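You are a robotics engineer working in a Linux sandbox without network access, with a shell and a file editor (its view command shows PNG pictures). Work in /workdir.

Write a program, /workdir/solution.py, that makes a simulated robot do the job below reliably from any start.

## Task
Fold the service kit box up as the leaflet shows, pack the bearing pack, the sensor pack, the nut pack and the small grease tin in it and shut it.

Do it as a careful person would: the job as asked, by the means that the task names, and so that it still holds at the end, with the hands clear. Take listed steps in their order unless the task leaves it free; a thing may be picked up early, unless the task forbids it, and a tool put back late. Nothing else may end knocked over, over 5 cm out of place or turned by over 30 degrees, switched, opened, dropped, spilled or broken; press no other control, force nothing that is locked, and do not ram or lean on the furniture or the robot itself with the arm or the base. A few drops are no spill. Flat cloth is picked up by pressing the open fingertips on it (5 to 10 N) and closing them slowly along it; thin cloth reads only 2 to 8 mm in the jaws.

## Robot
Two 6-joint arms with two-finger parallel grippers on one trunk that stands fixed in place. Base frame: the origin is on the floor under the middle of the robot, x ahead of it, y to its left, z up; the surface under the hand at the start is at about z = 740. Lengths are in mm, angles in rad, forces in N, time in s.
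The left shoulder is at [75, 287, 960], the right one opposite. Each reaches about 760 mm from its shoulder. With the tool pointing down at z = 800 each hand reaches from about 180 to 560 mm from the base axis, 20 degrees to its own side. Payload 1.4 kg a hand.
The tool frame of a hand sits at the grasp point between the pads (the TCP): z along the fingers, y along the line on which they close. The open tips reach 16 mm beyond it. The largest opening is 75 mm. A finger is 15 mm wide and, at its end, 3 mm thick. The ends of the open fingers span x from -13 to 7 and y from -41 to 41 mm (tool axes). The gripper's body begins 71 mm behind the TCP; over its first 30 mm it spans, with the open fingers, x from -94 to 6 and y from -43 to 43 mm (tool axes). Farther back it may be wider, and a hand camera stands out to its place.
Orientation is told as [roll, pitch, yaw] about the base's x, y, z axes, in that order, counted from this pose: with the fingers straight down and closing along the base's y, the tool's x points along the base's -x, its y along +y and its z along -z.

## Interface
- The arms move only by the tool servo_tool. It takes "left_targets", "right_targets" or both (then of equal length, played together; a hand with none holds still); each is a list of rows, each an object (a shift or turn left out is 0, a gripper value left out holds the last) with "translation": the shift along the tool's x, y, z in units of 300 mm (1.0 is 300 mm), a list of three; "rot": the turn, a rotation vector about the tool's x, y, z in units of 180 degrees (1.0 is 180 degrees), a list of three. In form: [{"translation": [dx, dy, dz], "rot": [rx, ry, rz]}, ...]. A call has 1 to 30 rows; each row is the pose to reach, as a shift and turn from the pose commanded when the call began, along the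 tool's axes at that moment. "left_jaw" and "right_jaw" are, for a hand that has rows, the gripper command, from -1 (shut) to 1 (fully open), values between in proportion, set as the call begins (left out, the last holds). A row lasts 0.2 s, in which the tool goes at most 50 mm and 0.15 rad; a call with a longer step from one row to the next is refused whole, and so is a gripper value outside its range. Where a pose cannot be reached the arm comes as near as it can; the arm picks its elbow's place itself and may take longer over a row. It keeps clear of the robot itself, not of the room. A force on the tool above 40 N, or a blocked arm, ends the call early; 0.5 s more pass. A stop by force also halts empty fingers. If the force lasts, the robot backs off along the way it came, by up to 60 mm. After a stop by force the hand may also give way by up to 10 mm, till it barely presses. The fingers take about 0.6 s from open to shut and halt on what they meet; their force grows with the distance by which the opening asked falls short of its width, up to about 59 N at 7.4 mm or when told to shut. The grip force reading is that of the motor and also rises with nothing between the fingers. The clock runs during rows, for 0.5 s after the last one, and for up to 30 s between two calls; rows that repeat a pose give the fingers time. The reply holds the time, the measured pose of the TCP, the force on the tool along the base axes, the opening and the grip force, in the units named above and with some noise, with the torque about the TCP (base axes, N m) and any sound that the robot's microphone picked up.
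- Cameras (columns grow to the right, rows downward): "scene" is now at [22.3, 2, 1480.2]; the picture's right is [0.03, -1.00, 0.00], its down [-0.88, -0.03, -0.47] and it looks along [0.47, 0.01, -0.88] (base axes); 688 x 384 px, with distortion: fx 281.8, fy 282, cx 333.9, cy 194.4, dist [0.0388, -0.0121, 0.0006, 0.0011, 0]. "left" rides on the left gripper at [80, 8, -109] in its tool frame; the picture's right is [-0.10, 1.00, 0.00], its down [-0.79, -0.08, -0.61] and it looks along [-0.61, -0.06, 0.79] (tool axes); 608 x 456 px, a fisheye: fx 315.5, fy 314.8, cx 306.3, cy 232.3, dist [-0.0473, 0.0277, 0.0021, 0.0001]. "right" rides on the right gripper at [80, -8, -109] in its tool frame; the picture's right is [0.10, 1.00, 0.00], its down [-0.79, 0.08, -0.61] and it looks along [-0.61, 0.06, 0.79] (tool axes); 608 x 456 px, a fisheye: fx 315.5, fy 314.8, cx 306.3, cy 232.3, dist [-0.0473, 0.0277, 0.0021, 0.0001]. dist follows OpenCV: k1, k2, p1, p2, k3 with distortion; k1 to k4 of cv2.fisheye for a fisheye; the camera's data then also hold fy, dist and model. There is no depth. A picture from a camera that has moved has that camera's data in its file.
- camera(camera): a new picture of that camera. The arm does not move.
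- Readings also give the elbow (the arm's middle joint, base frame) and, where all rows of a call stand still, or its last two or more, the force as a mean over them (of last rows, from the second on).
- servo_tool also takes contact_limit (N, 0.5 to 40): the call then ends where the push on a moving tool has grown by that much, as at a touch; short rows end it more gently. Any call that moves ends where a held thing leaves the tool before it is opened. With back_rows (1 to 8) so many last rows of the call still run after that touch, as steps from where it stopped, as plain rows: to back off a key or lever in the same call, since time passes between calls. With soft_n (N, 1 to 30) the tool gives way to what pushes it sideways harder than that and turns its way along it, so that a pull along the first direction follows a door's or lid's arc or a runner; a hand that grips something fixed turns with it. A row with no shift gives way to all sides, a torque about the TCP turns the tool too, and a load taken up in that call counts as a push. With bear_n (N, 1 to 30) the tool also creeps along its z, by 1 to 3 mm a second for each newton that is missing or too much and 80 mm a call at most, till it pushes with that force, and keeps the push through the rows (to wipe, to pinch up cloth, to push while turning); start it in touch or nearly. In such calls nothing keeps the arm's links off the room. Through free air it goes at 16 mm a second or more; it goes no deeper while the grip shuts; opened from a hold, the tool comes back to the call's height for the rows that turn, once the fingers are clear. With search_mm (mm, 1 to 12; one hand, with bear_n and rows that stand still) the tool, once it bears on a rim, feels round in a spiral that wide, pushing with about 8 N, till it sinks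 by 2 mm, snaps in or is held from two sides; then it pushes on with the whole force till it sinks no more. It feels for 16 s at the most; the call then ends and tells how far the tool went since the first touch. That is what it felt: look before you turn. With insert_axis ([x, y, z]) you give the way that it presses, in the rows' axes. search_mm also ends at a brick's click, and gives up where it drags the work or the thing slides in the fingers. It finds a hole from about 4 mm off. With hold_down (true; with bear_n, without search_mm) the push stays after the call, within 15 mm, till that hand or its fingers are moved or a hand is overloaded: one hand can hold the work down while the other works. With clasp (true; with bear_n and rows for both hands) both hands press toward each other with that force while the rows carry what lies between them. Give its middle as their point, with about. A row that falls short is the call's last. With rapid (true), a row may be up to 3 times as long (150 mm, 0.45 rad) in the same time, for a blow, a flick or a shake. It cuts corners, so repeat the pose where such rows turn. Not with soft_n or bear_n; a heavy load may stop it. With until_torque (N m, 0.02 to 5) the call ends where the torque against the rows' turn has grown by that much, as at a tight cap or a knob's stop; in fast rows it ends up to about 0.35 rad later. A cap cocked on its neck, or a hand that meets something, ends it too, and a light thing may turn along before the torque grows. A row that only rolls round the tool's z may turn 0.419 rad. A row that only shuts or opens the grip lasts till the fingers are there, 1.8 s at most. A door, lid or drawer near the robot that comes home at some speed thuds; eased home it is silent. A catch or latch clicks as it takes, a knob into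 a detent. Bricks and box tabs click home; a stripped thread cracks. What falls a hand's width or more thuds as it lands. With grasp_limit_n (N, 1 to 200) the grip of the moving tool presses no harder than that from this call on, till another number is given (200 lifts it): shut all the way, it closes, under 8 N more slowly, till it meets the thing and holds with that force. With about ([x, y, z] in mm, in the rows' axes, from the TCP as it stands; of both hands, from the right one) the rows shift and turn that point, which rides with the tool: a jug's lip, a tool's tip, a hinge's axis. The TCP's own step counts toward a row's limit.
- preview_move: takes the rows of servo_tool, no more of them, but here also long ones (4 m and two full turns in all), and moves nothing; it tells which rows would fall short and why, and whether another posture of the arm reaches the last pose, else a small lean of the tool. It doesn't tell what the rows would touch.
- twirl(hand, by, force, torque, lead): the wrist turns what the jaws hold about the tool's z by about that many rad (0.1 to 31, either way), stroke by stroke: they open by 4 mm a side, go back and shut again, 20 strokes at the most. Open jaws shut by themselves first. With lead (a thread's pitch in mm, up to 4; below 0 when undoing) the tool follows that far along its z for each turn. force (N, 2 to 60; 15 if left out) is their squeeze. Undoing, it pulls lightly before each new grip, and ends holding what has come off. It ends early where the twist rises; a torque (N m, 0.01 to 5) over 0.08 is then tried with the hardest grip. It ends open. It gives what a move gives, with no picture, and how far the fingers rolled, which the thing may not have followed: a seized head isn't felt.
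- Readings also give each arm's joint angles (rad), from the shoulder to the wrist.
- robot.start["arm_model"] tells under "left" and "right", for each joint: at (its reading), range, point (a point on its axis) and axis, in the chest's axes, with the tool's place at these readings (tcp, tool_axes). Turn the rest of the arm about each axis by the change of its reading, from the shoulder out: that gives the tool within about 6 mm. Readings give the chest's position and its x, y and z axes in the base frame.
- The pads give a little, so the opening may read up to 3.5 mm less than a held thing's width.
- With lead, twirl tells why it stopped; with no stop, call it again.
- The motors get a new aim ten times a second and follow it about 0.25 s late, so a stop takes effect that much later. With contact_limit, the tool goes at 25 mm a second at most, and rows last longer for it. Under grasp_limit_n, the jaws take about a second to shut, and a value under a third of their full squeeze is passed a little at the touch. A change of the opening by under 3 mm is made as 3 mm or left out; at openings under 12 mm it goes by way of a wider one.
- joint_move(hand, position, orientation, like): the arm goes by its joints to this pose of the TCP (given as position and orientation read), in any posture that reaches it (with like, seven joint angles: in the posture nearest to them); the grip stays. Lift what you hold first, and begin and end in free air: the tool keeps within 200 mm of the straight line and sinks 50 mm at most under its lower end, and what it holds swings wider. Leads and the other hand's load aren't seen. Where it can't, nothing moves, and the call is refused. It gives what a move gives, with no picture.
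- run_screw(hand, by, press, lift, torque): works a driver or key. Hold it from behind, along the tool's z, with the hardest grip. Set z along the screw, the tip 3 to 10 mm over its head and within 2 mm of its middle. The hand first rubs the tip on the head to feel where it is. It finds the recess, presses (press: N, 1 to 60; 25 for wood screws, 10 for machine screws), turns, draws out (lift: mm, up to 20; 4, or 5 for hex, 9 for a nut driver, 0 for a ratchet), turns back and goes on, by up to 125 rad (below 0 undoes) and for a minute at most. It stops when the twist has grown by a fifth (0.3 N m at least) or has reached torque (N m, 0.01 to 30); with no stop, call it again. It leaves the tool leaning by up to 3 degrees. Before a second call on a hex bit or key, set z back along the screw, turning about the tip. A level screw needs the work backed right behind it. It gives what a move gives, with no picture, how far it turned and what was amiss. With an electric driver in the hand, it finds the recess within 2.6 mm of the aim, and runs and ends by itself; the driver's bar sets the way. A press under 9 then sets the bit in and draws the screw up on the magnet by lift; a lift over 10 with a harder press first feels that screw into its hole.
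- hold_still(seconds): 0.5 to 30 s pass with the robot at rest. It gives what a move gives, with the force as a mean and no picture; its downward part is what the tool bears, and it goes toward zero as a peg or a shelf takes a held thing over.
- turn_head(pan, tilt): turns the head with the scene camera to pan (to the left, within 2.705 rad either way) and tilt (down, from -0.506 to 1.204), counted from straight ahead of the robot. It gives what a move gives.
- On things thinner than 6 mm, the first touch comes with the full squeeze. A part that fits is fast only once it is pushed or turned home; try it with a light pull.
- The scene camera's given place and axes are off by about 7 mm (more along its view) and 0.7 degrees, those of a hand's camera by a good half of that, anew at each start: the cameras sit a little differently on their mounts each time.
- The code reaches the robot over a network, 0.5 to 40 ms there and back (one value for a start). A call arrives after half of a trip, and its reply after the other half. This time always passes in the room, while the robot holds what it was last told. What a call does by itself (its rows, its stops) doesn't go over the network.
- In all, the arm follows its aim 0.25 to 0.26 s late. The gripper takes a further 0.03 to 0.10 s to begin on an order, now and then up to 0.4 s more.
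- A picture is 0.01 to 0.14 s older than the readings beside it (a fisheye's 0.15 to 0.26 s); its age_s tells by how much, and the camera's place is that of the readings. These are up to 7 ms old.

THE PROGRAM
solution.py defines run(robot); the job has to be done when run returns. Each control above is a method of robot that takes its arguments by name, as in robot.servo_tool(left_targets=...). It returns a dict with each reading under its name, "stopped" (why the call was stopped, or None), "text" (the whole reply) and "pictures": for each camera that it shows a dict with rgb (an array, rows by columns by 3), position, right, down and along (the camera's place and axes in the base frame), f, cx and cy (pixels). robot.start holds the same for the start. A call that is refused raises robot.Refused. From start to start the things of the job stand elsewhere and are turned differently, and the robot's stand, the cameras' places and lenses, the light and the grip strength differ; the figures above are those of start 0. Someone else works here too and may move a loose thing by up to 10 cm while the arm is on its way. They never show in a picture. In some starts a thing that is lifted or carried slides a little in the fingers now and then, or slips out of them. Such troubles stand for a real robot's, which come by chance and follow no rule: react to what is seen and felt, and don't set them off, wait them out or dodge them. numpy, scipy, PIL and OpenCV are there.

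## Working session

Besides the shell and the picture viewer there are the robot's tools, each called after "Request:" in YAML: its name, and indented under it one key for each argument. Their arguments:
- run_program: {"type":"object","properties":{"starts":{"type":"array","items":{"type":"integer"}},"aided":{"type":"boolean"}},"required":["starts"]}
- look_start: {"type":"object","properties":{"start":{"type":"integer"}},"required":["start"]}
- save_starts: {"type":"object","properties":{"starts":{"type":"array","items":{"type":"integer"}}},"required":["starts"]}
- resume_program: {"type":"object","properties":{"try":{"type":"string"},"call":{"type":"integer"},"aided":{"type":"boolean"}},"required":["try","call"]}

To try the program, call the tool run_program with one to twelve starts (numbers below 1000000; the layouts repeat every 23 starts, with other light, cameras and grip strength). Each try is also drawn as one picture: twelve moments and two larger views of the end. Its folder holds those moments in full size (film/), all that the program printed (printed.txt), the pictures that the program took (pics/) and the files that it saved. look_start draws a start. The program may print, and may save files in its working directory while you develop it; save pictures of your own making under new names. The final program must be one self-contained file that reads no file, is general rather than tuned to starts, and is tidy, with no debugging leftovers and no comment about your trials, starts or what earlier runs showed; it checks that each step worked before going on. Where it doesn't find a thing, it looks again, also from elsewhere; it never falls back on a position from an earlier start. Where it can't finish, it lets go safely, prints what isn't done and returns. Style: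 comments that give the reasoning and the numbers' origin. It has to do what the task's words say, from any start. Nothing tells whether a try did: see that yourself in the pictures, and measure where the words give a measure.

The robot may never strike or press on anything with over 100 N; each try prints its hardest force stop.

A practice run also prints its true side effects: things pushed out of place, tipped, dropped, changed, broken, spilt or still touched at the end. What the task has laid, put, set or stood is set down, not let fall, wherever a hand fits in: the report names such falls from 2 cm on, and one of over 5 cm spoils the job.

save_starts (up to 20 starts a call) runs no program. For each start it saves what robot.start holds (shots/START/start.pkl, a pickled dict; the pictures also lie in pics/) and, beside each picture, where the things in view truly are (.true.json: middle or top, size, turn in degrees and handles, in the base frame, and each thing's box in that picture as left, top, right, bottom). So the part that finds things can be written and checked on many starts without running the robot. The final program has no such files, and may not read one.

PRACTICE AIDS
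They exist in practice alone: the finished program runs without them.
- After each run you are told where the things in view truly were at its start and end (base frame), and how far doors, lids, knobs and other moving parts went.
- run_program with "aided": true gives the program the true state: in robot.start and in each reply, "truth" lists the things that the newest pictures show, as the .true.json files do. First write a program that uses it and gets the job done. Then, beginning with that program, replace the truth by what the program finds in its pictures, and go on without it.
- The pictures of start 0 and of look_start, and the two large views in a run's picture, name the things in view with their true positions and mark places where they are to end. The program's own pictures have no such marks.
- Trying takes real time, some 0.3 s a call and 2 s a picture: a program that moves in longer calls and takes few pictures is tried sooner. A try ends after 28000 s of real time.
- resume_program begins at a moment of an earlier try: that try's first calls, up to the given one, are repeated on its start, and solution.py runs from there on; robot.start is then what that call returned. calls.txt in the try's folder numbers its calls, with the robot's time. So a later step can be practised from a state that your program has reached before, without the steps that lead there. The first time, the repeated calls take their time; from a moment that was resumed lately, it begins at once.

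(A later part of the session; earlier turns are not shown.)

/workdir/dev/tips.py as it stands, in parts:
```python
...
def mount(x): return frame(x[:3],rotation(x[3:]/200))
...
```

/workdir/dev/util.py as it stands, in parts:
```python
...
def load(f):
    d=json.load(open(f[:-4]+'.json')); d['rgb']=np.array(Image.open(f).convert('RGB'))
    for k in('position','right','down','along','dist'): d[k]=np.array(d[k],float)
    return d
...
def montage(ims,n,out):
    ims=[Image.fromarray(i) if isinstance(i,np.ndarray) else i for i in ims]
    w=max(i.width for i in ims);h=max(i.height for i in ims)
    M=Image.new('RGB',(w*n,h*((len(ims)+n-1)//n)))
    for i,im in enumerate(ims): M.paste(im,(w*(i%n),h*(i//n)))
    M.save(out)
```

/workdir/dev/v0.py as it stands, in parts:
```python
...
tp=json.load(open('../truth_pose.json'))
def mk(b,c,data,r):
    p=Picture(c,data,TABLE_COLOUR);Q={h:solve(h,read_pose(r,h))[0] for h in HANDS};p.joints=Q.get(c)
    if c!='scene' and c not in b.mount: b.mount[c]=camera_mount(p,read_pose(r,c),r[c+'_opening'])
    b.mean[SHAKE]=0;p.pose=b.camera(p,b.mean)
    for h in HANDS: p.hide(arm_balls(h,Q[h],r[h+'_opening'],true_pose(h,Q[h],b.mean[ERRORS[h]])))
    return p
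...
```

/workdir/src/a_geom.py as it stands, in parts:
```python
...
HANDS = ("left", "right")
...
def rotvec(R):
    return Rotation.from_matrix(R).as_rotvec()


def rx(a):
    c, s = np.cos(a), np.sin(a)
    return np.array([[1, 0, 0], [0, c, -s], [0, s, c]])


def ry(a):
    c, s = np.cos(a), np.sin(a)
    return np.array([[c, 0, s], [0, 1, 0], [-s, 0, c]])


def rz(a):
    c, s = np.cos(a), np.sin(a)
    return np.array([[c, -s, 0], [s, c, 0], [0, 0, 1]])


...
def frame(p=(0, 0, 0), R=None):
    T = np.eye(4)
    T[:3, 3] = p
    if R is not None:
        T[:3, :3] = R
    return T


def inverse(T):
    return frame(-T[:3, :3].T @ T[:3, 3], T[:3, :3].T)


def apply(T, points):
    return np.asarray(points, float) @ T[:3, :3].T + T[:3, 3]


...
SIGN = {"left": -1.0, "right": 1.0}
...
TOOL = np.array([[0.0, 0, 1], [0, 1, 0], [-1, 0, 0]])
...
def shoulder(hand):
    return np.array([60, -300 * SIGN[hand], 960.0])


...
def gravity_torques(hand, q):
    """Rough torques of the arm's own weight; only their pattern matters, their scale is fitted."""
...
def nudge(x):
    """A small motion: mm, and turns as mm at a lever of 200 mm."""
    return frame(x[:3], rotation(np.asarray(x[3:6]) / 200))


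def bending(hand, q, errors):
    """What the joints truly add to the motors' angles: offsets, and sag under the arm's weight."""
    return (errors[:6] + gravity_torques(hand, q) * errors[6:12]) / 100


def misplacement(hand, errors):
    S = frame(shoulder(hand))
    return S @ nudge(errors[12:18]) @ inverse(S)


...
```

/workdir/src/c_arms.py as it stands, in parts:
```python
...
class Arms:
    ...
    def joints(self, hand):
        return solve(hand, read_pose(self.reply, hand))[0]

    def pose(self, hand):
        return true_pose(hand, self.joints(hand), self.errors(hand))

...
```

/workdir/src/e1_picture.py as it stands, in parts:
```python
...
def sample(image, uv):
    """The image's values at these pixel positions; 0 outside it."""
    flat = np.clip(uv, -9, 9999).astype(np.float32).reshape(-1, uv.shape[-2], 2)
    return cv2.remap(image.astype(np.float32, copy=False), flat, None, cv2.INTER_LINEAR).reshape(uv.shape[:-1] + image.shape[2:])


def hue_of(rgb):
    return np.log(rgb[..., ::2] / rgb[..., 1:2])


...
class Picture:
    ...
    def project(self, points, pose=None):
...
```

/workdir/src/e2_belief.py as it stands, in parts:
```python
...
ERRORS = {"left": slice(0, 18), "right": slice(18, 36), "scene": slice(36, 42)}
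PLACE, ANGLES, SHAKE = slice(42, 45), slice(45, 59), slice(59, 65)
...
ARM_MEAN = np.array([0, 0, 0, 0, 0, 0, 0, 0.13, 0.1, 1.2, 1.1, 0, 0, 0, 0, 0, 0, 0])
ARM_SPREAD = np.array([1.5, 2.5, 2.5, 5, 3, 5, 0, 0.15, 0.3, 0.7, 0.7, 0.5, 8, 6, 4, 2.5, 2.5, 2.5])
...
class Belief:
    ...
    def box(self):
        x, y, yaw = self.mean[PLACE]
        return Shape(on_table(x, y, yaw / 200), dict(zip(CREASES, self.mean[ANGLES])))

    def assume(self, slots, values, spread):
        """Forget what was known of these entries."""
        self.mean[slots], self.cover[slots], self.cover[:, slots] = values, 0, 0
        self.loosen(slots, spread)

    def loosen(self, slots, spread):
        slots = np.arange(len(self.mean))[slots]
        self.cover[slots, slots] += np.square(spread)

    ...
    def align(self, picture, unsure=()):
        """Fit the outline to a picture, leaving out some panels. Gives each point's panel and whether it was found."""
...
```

```bash
cd /workdir/dev;  export OMP_NUM_THREADS=1 OPENBLAS_NUM_THREADS=1; cat > v1.py <<'E'
from v0 import *
log=pickle.load(open('../runs/006_start1/log.pkl','rb'))
d=pickle.load(open(f'../shots/1/start.pkl','rb'));b=Belief();x,y,a=tp[1];b.assume(PLACE,(x+4,y-4,a*200+3),(10,10,8))
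for c in('scene','left','right'): b.align(mk(b,c,d['pictures'][c],d))
for h,Tc,r in log[1:]:
    p=mk(b,h,r['pictures'][h],r);B0=b.box().base;T0=inverse(B0)@p.pose@inverse(b.mount[h])
    pan,f=b.align(p);T1=inverse(b.box().base)@p.pose@inverse(b.mount[h])
    print(h[0],p.joints.round(1),len(f),f'{f.mean():.2f} {np.median(b.misses):.2f}',(T1-T0)[:3,3].round(1),np.degrees(rotvec(T1[:3,:3]@T0[:3,:3].T)).round(1),'shake',b.mean[SHAKE].round(1))
print(b.mean[PLACE]-(x,y,a*200))
for h in HANDS: print(b.mean[ERRORS[h]],np.sqrt(np.diag(b.cover))[ERRORS[h]])
E
python3 v1.py; tail -n +22 map460.txt
```

```text
l [0.6 1.  0.8 1.4 1.7 0.8] 150 0.95 0.17 [ 2.5 -3.1  2.8] [-0.4 -0.1  0.3] shake [-0.3 -0.3 -0.   0.3  0.2 -0.4]
l [0.3 0.4 2.  0.7 0.8 0.2] 140 0.97 0.21 [-0.4 -0.6  0.4] [-0.2  0.4  0.2] shake [ 0.1 -0.1 -0.   0.3 -0.  -0.5]
l [ 0.3  0.4  2.1  0.6  0.9 -0. ] 123 0.98 0.21 [0.7 0.2 0. ] [-0.1  0.2  0.3] shake [-0.2  0.3 -0.1  0.2 -0.4 -0.8]
l [ 0.5  0.5  1.8  1.   1.4 -1.7] 125 0.98 0.21 [-0.2  0.   0.8] [-0.1  0.6  0.1] shake [-0.1 -0.1 -0.6  1.  -1.  -0.4]
l [0.6 0.9 0.9 1.3 1.5 0.6] 125 0.90 0.17 [ 0.6  0.  -0.5] [-0.2 -0.2 -0.1] shake [-0.4 -0.   0.4  0.7 -0.3  0.3]
l [0.5 0.4 1.8 0.6 1.6 1.6] 132 0.99 0.17 [-0.7 -0.6  0.6] [ 0.2  0.1 -0.3] shake [ 0.6  0.1 -0.6 -0.3 -0.2  0.7]
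l [ 0.8  0.6  1.8  0.4  1.5 -1.2] 73 0.99 0.18 [-0.2  1.1 -0.1] [0.1 0.3 0.1] shake [ 0.5 -0.1 -0.3  0.5 -0.  -0.4]
l [ 0.6  0.6  1.7  0.9  1.4 -1.6] 110 0.98 0.17 [-0.5  0.1  0.3] [0.1 0.4 0. ] shake [-0.2 -0.4 -0.3  1.2 -0.4 -0.2]
l [ 0.5  0.8  1.3  1.   1.6 -0.6] 112 0.99 0.18 [-0.8 -1.5  0.7] [-0.3  0.3 -0.3] shake [-0.5 -1.3 -0.6  1.3 -0.3  0.8]
l [ 0.6  0.4  2.2  0.2  1.4 -1.7] 97 0.98 0.15 [-0.9 -0.  -0. ] [ 0.   0.2 -0.2] shake [-0.5 -0.4 -0.1  0.6 -0.5  0.3]
l [ 0.3  0.6  1.8  0.8  1.  -0.2] 105 0.99 0.17 [ 0.4 -0.5 -0.3] [-0.  -0.1 -0. ] shake [-0.4 -0.1  0.4 -0.  -0.2  0.2]
l [ 0.8  0.5  1.9  0.7  1.7 -1.3] 112 0.98 0.15 [-0.4  0.1 -0.3] [-0.   0.4  0.2] shake [-0.1 -0.3  0.1  0.9 -0.4 -0.6]
l [0.5 0.5 1.7 0.9 1.3 0.9] 171 0.96 0.25 [-0.6  0.4 -0.4] [ 0.1 -0.3 -0.4] shake [ 0.1  0.5  0.2 -0.4 -0.6  1.4]
l [0.7 1.1 0.8 1.2 1.7 1. ] 90 0.92 0.15 [ 0.2  0.8 -0.2] [ 0.1 -0.   0.1] shake [-0.4  0.5  0.2 -0.3 -0.2 -0.1]
l [ 0.8  0.5  1.7  0.9  1.5 -1.3] 100 0.98 0.14 [-0.8  0.6 -1. ] [0.2 0.3 0.3] shake [ 0.2 -0.7  0.6  1.   0.3 -1. ]
l [ 1.1  0.6  2.   0.1  2.  -0.8] 69 0.96 0.20 [-0.2 -0.5  0.4] [-0.2  0.   0. ] shake [-0.3  0.1 -0.2  0.  -0.3 -0.3]
r [ 1.1  0.8  1.5  1.   2.  -1.2] 171 0.93 0.15 [ 6.  -6.4  1.3] [-1.  -0.   0.1] shake [ 0.3  0.2 -0.  -0.   0.2 -0.4]
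r [ 0.7  0.7  1.1  1.3  1.5 -1.9] 163 0.95 0.13 [0.  0.4 0.2] [0.1 0.3 0.2] shake [-0.2 -0.1 -0.2 -0.2 -0.5 -0.4]
r [0.9 0.8 1.5 0.5 1.9 0.1] 113 0.92 0.20 [ 0.3  0.2 -0.6] [ 0.2 -0.3 -0.1] shake [ 0.1  0.   0.4  0.2 -0.5  0.2]
r [ 1.2  0.7  1.7  0.5  2.1 -1. ] 103 0.94 0.15 [ 0.2 -1.2 -0.9] [-0.1  0.1  0. ] shake [ 0.3  0.4  0.3 -0.3  0.  -0.1]
r [ 1.   0.6  1.9  0.3  2.1 -0.7] 118 0.93 0.16 [-1.2  0.8 -1.4] [-0.1  0.3  0.4] shake [-0.8  1.2  0.1 -0.7 -0.5 -0.9]
r [ 0.8  0.7  1.4  0.9  1.1 -1.2] 126 0.99 0.16 [-0.3 -0.7  0.6] [ 0.2 -0.1  0.2] shake [ 0.2  0.5 -0.5  0.2 -0.2 -0.6]
r [0.8 0.7 1.6 0.6 1.2 0.5] 156 0.94 0.22 [ 1.  -1.2 -0.5] [-0.4 -0.2 -0.2] shake [-0.4 -1.2 -0.1  1.  -0.3  0.7]
r [ 1.   0.4  1.9  0.4  1.7 -0.4] 123 0.98 0.12 [ 0.2 -0.3 -0. ] [ 0.2 -0.1 -0.1] shake [ 0.2 -0.2  0.   0.2 -0.4  0.5]
r [0.7 1.1 0.8 1.2 1.3 0.7] 161 0.93 0.26 [-4.2 -1.6 -0.7] [-0.3  0.5  0.2] shake [ 2.9 -0.7  0.3  0.5  1.1 -0.2]
r [0.5 0.7 1.5 0.6 1.5 1.3] 90 0.96 0.17 [-0.7  1.2 -0.4] [-0.2  0.1 -0. ] shake [ 0.9  0.3  0.3  0.7 -0.3  0. ]
r [ 1.1  0.4  1.7  0.6  1.8 -1.5] 155 0.94 0.14 [ 0.4  0.3 -0.5] [ 0.1  0.1 -0.1] shake [ 0.  -0.2  0.5  0.1 -0.2  0.6]
r [ 1.   0.7  1.6  0.6  1.2 -1.4] 99 0.89 0.13 [ 0.5 -0.1 -0.2] [ 0.2 -0.   0.1] shake [ 0.4 -0.2  0.   0.3 -0.4 -0.5]
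r [0.8 1.  0.8 1.4 1.3 0.8] 185 0.97 0.27 [-2.   0.4 -0. ] [-0.2 -0.1 -0. ] shake [ 1.5  0.4  0.4  0.4 -0.2  0.1]
r [0.5 0.6 1.7 0.6 0.8 1.7] 135 0.88 0.11 [-0.3 -0.2 -0.3] [-0.3  0.2  0.1] shake [-0.1 -0.3  0.   0.7 -0.4  0.2]
r [ 0.7  0.6  1.6  0.5  1.5 -1.3] 146 0.94 0.17 [ 0.8 -0.6  0.3] [ 0.2 -0.  -0.1] shake [ 0.8 -0.4 -0.2  0.4 -0.4  0.4]
r [0.5 0.7 1.4 0.9 1.2 0.4] 151 0.93 0.14 [ 0.2 -0.1  0.4] [-0.1 -0.3  0.2] shake [-0.2  0.  -0.4  0.3 -0.6 -0.7]
[-3.66 -3.15 -0.65]
[ 0.23 -1.11  1.72 -0.65 -0.05  4.88  0.    0.05  0.1   1.39  1.31 -0.    0.74  1.41  1.27  0.49 -1.9  -0.32] [1.08 1.26 0.93 0.58 0.28 0.36 0.   0.06 0.19 0.36 0.55 0.5  5.   3.76 1.85 0.87 1.04 2.04]
[ 0.19 -0.86  0.4   7.23  0.3  -0.31  0.    0.15  0.04  1.13  1.21 -0.   13.33 -2.89 -2.7  -0.69 -3.03  0.2 ] [1.07 1.16 1.03 0.57 0.22 0.28 0.   0.06 0.21 0.4  0.46 0.5  5.08 3.74 2.   0.82 0.8  2.04]
(460, 60, -40)       r25     r17  l38/44  r32/44  l32/39      ~~  l32/25 r-18/42      l9  r39/42  r27/39      --      --      ~~      ~~      --  l19/31      ~~      -- 127s
(460, 120, -40)      l15      r3  l38/44  r28/44  l32/39  l-9/42  l32/25      ~~      l8  r39/42      ~~     l-8      --      ~~      ~~      --  l15/29      ~~      -- 134s
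```

```bash
cd /workdir/dev;  export OMP_NUM_THREADS=1 OPENBLAS_NUM_THREADS=1; cat > v2.py <<'E'
from v0 import *
from scipy.optimize import least_squares
log=pickle.load(open('../runs/006_start1/log.pkl','rb'))
d=pickle.load(open(f'../shots/1/start.pkl','rb'));b=Belief();x,y,a=tp[1];b.assume(PLACE,(x,y,a*200),(.01,.01,.01))
for c in('scene','left','right'): b.align(mk(b,c,d['pictures'][c],d))
D={h:[] for h in HANDS}
for h,Tc,r in log[1:]:
    b.loosen(slice(ERRORS[h].start+12,ERRORS[h].stop),5)
    p=mk(b,h,r['pictures'][h],r);b.align(p);D[h].append((p.joints,p.pose@inverse(b.mount[h]),np.r_[r[h+'_contact_force'],r[h+'_torque']]))
def fk2(hand,q,e):
    s = SIGN[hand]
    T1 = frame(shoulder(hand), rz(s * q[0]));T2 = T1 @ frame((20+e[0], 0, 0), ry(q[1]));T3 = T2 @ frame((0, 0, 264+e[1]), ry(q[2] - np.pi / 2))
    T4 = T3 @ frame((245+e[2], 0, 60), ry(q[3]));T5 = T4 @ frame((73.9+e[3], 0, 0), rz(-s * (q[4] - np.pi / 2)));T6 = T5 @ frame((0, 0, 0), rx(s * q[5]))
    return T6 @ frame((166.4, 0, -44), TOOL)@nudge(e[4:10])
for name,w in(('base',[9]*22),('links',[.2]*4+[9]*18),('tool',[9]*4+[.2]*6+[9]*12),('gain',[9]*10+[.2]*6+[9]*6),('backlash',[9]*16+[.2]*6),('all',[.3]*22)):
  for h in HANDS:
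    def res(x):
        R=[]
        for q,G,_ in D[h]:
            e=x[18:];F=misplacement(h,x)@fk2(h,q+bending(h,q,x)+e[10:16]*(q-(.7,.7,1.5,.7,1.5,0))/100+e[16:22]*np.tanh(gravity_torques(h,q)/.1)/100,e);R.append(np.r_[(F-G)[:3,3],rotvec(F[:3,:3]@G[:3,:3].T)*200])
        return np.r_[np.ravel(R),(x[:18]-ARM_MEAN)/(ARM_SPREAD+.01)*.7,x[18:]*w]
    r=least_squares(res,np.zeros(40));print(name,h[0],r.fun[:-40].reshape(-1,6).std(0),r.x[12:15].round(0),r.x[18:][np.array(w)<1].round(1))
E
python3 v2.py
```

```text
base l [0.64 0.87 0.55 0.42 1.02 0.75] [4. 3. 2.] []
base r [1.55 0.74 0.43 0.75 0.68 0.44] [18. -1. -3.] []
links l [0.65 0.86 0.49 0.42 0.93 0.76] [ 4.  3. -3.] [-0.   0.8 -2.5 -2.6]
links r [1.27 0.79 0.45 0.75 0.67 0.44] [20.  0. -0.] [-2.2 -4.4 -0.3 -3.6]
tool l [0.63 0.77 0.51 0.39 0.51 0.81] [ 5.  2. -1.] [-0.2 -0.2 -1.4  0.8 -1.  -1. ]
tool r [1.27 0.65 0.56 0.45 0.43 0.52] [17. -2. -3.] [ 1.1 -0.4 -0.4  0.4 -1.   0. ]
gain l [0.68 0.8  0.52 0.44 0.95 0.72] [3. 4. 1.] [-0.5  0.1 -0.2 -0.9 -0.4 -0.2]
gain r [1.32 0.75 0.5  0.76 0.65 0.5 ] [16. -4.  0.] [-1.3 -0.7 -0.2  0.1 -0.2  0.2]
backlash l [0.6  0.88 0.54 0.42 1.04 0.75] [4. 3. 1.] [-0.  -0.8  0.9  0.2 -0.   0. ]
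backlash r [1.51 0.72 0.44 0.75 0.74 0.44] [18. -1. -3.] [-0.  -0.4  0.2  0.3 -0.1  0. ]
all l [0.65 0.65 0.43 0.33 0.49 0.65] [ 3.  3. -2.] [ 0.9  0.7 -0.7 -0.7 -0.4 -0.3 -2.1  0.8 -1.1 -0.4 -1.1 -0.2 -0.4 -0.1 -0.5 -0.1  0.  -0.   0.6  0.3  0.   0. ]
all r [1.16 0.62 0.53 0.49 0.45 0.43] [16. -3. -0.] [ 0.7 -1.4  0.4 -0.7  0.8 -0.2 -1.   0.4 -1.   0.  -1.1 -0.2 -0.   0.1 -0.4  0.1 -0.   0.9 -0.8  0.1 -0.2  0. ]
```

```bash
cd /workdir/dev;  export OMP_NUM_THREADS=1 OPENBLAS_NUM_THREADS=1; cat > v3.py <<'E'
from v0 import *
import collections
S=collections.defaultdict(set);H=collections.defaultdict(list);tiles=[]
for s in range(26):
    d=pickle.load(open(f'../shots/{s}/start.pkl','rb'));b=Belief();x,y,a=tp[s%23];b.assume(PLACE,(x,y,a*200),(.1,.1,.1));things={}
    for c in('scene','left','right'):
        t=json.load(open(f'../shots/{s}/pics/000_{c}.true.json'));t=t['things'] if isinstance(t,dict) else t
        p=mk(b,c,d['pictures'][c],d);b.align(p)
        for o in t:
            if 'size' in o: S[o['name']].add(tuple(o['size']))
            if 'pack' in o['name'] or 'tin' in o['name']:
                T=frame(o['centre'],rz(np.radians(o['yaw'])));w,l=o['size'][:2]
                g=np.stack(np.meshgrid(np.arange(-45,45,.5),np.arange(-45,45,.5),[9.]),-1)[:,:,0];uv=p.project(apply(T,g))
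                m=(abs(g[...,0])<w*.33)&(abs(g[...,1])<l*.42 if l>45 else abs(g[...,1])<14)
                if sample(p.seen,uv)[m].min()>.9:
                    rgb=sample(p.rgb,uv);H[o['name'],c!='scene'].append(np.r_[np.median(hue_of(rgb[m&(abs(g[...,1])>l*.3)]),0),np.median(rgb[m&(abs(g[...,1])>l*.3)].max(1))])
                    if s in(0,3,12,16): tiles.append(np.clip(rgb,0,255).astype(np.uint8))
print(dict(S))
for k,v in sorted(H.items()): print(k,len(v),np.min(v,0),np.median(v,0),np.max(v,0))
montage(tiles,10,'../pics/m.png')
E
python3 v3.py
```

```text
{'service kit box': {(183.0, 153.0, 3.0)}, 'bearing pack': {(40.0, 66.0, 18.0)}, 'service kit box inside': {(156.0, 116.0)}, 'sensor pack': {(36.0, 70.0, 18.0)}, 'nut pack': {(40.0, 56.0, 18.0)}, 'small grease tin': {(43.0, 43.0, 18.0)}}
('bearing pack', False) 17 [ -0.45   0.33 170.3 ] [ -0.41   0.44 183.49] [ -0.33   0.49 200.32]
('bearing pack', True) 37 [ -0.48   0.4  178.84] [ -0.44   0.49 197.76] [ -0.38   0.52 215.24]
('nut pack', False) 22 [  0.49  -0.14 182.28] [  0.75  -0.12 201.95] [  0.9   -0.09 217.6 ]
('nut pack', True) 30 [  0.65  -0.13 185.1 ] [  0.94  -0.11 207.99] [  1.03  -0.09 229.64]
('sensor pack', False) 15 [ -0.04  -0.19 207.42] [  0.01  -0.04 238.67] [  0.08  -0.   254.27]
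('sensor pack', True) 36 [ -0.06  -0.07 197.31] [  0.01  -0.02 238.56] [  0.1    0.06 266.51]
('small grease tin', False) 19 [  0.02  -0.95 201.97] [  0.15  -0.83 225.81] [  0.22  -0.67 251.72]
('small grease tin', True) 44 [ -0.04  -1.26 190.02] [  0.15  -1.01 233.07] [  0.26  -0.56 268.73]
```

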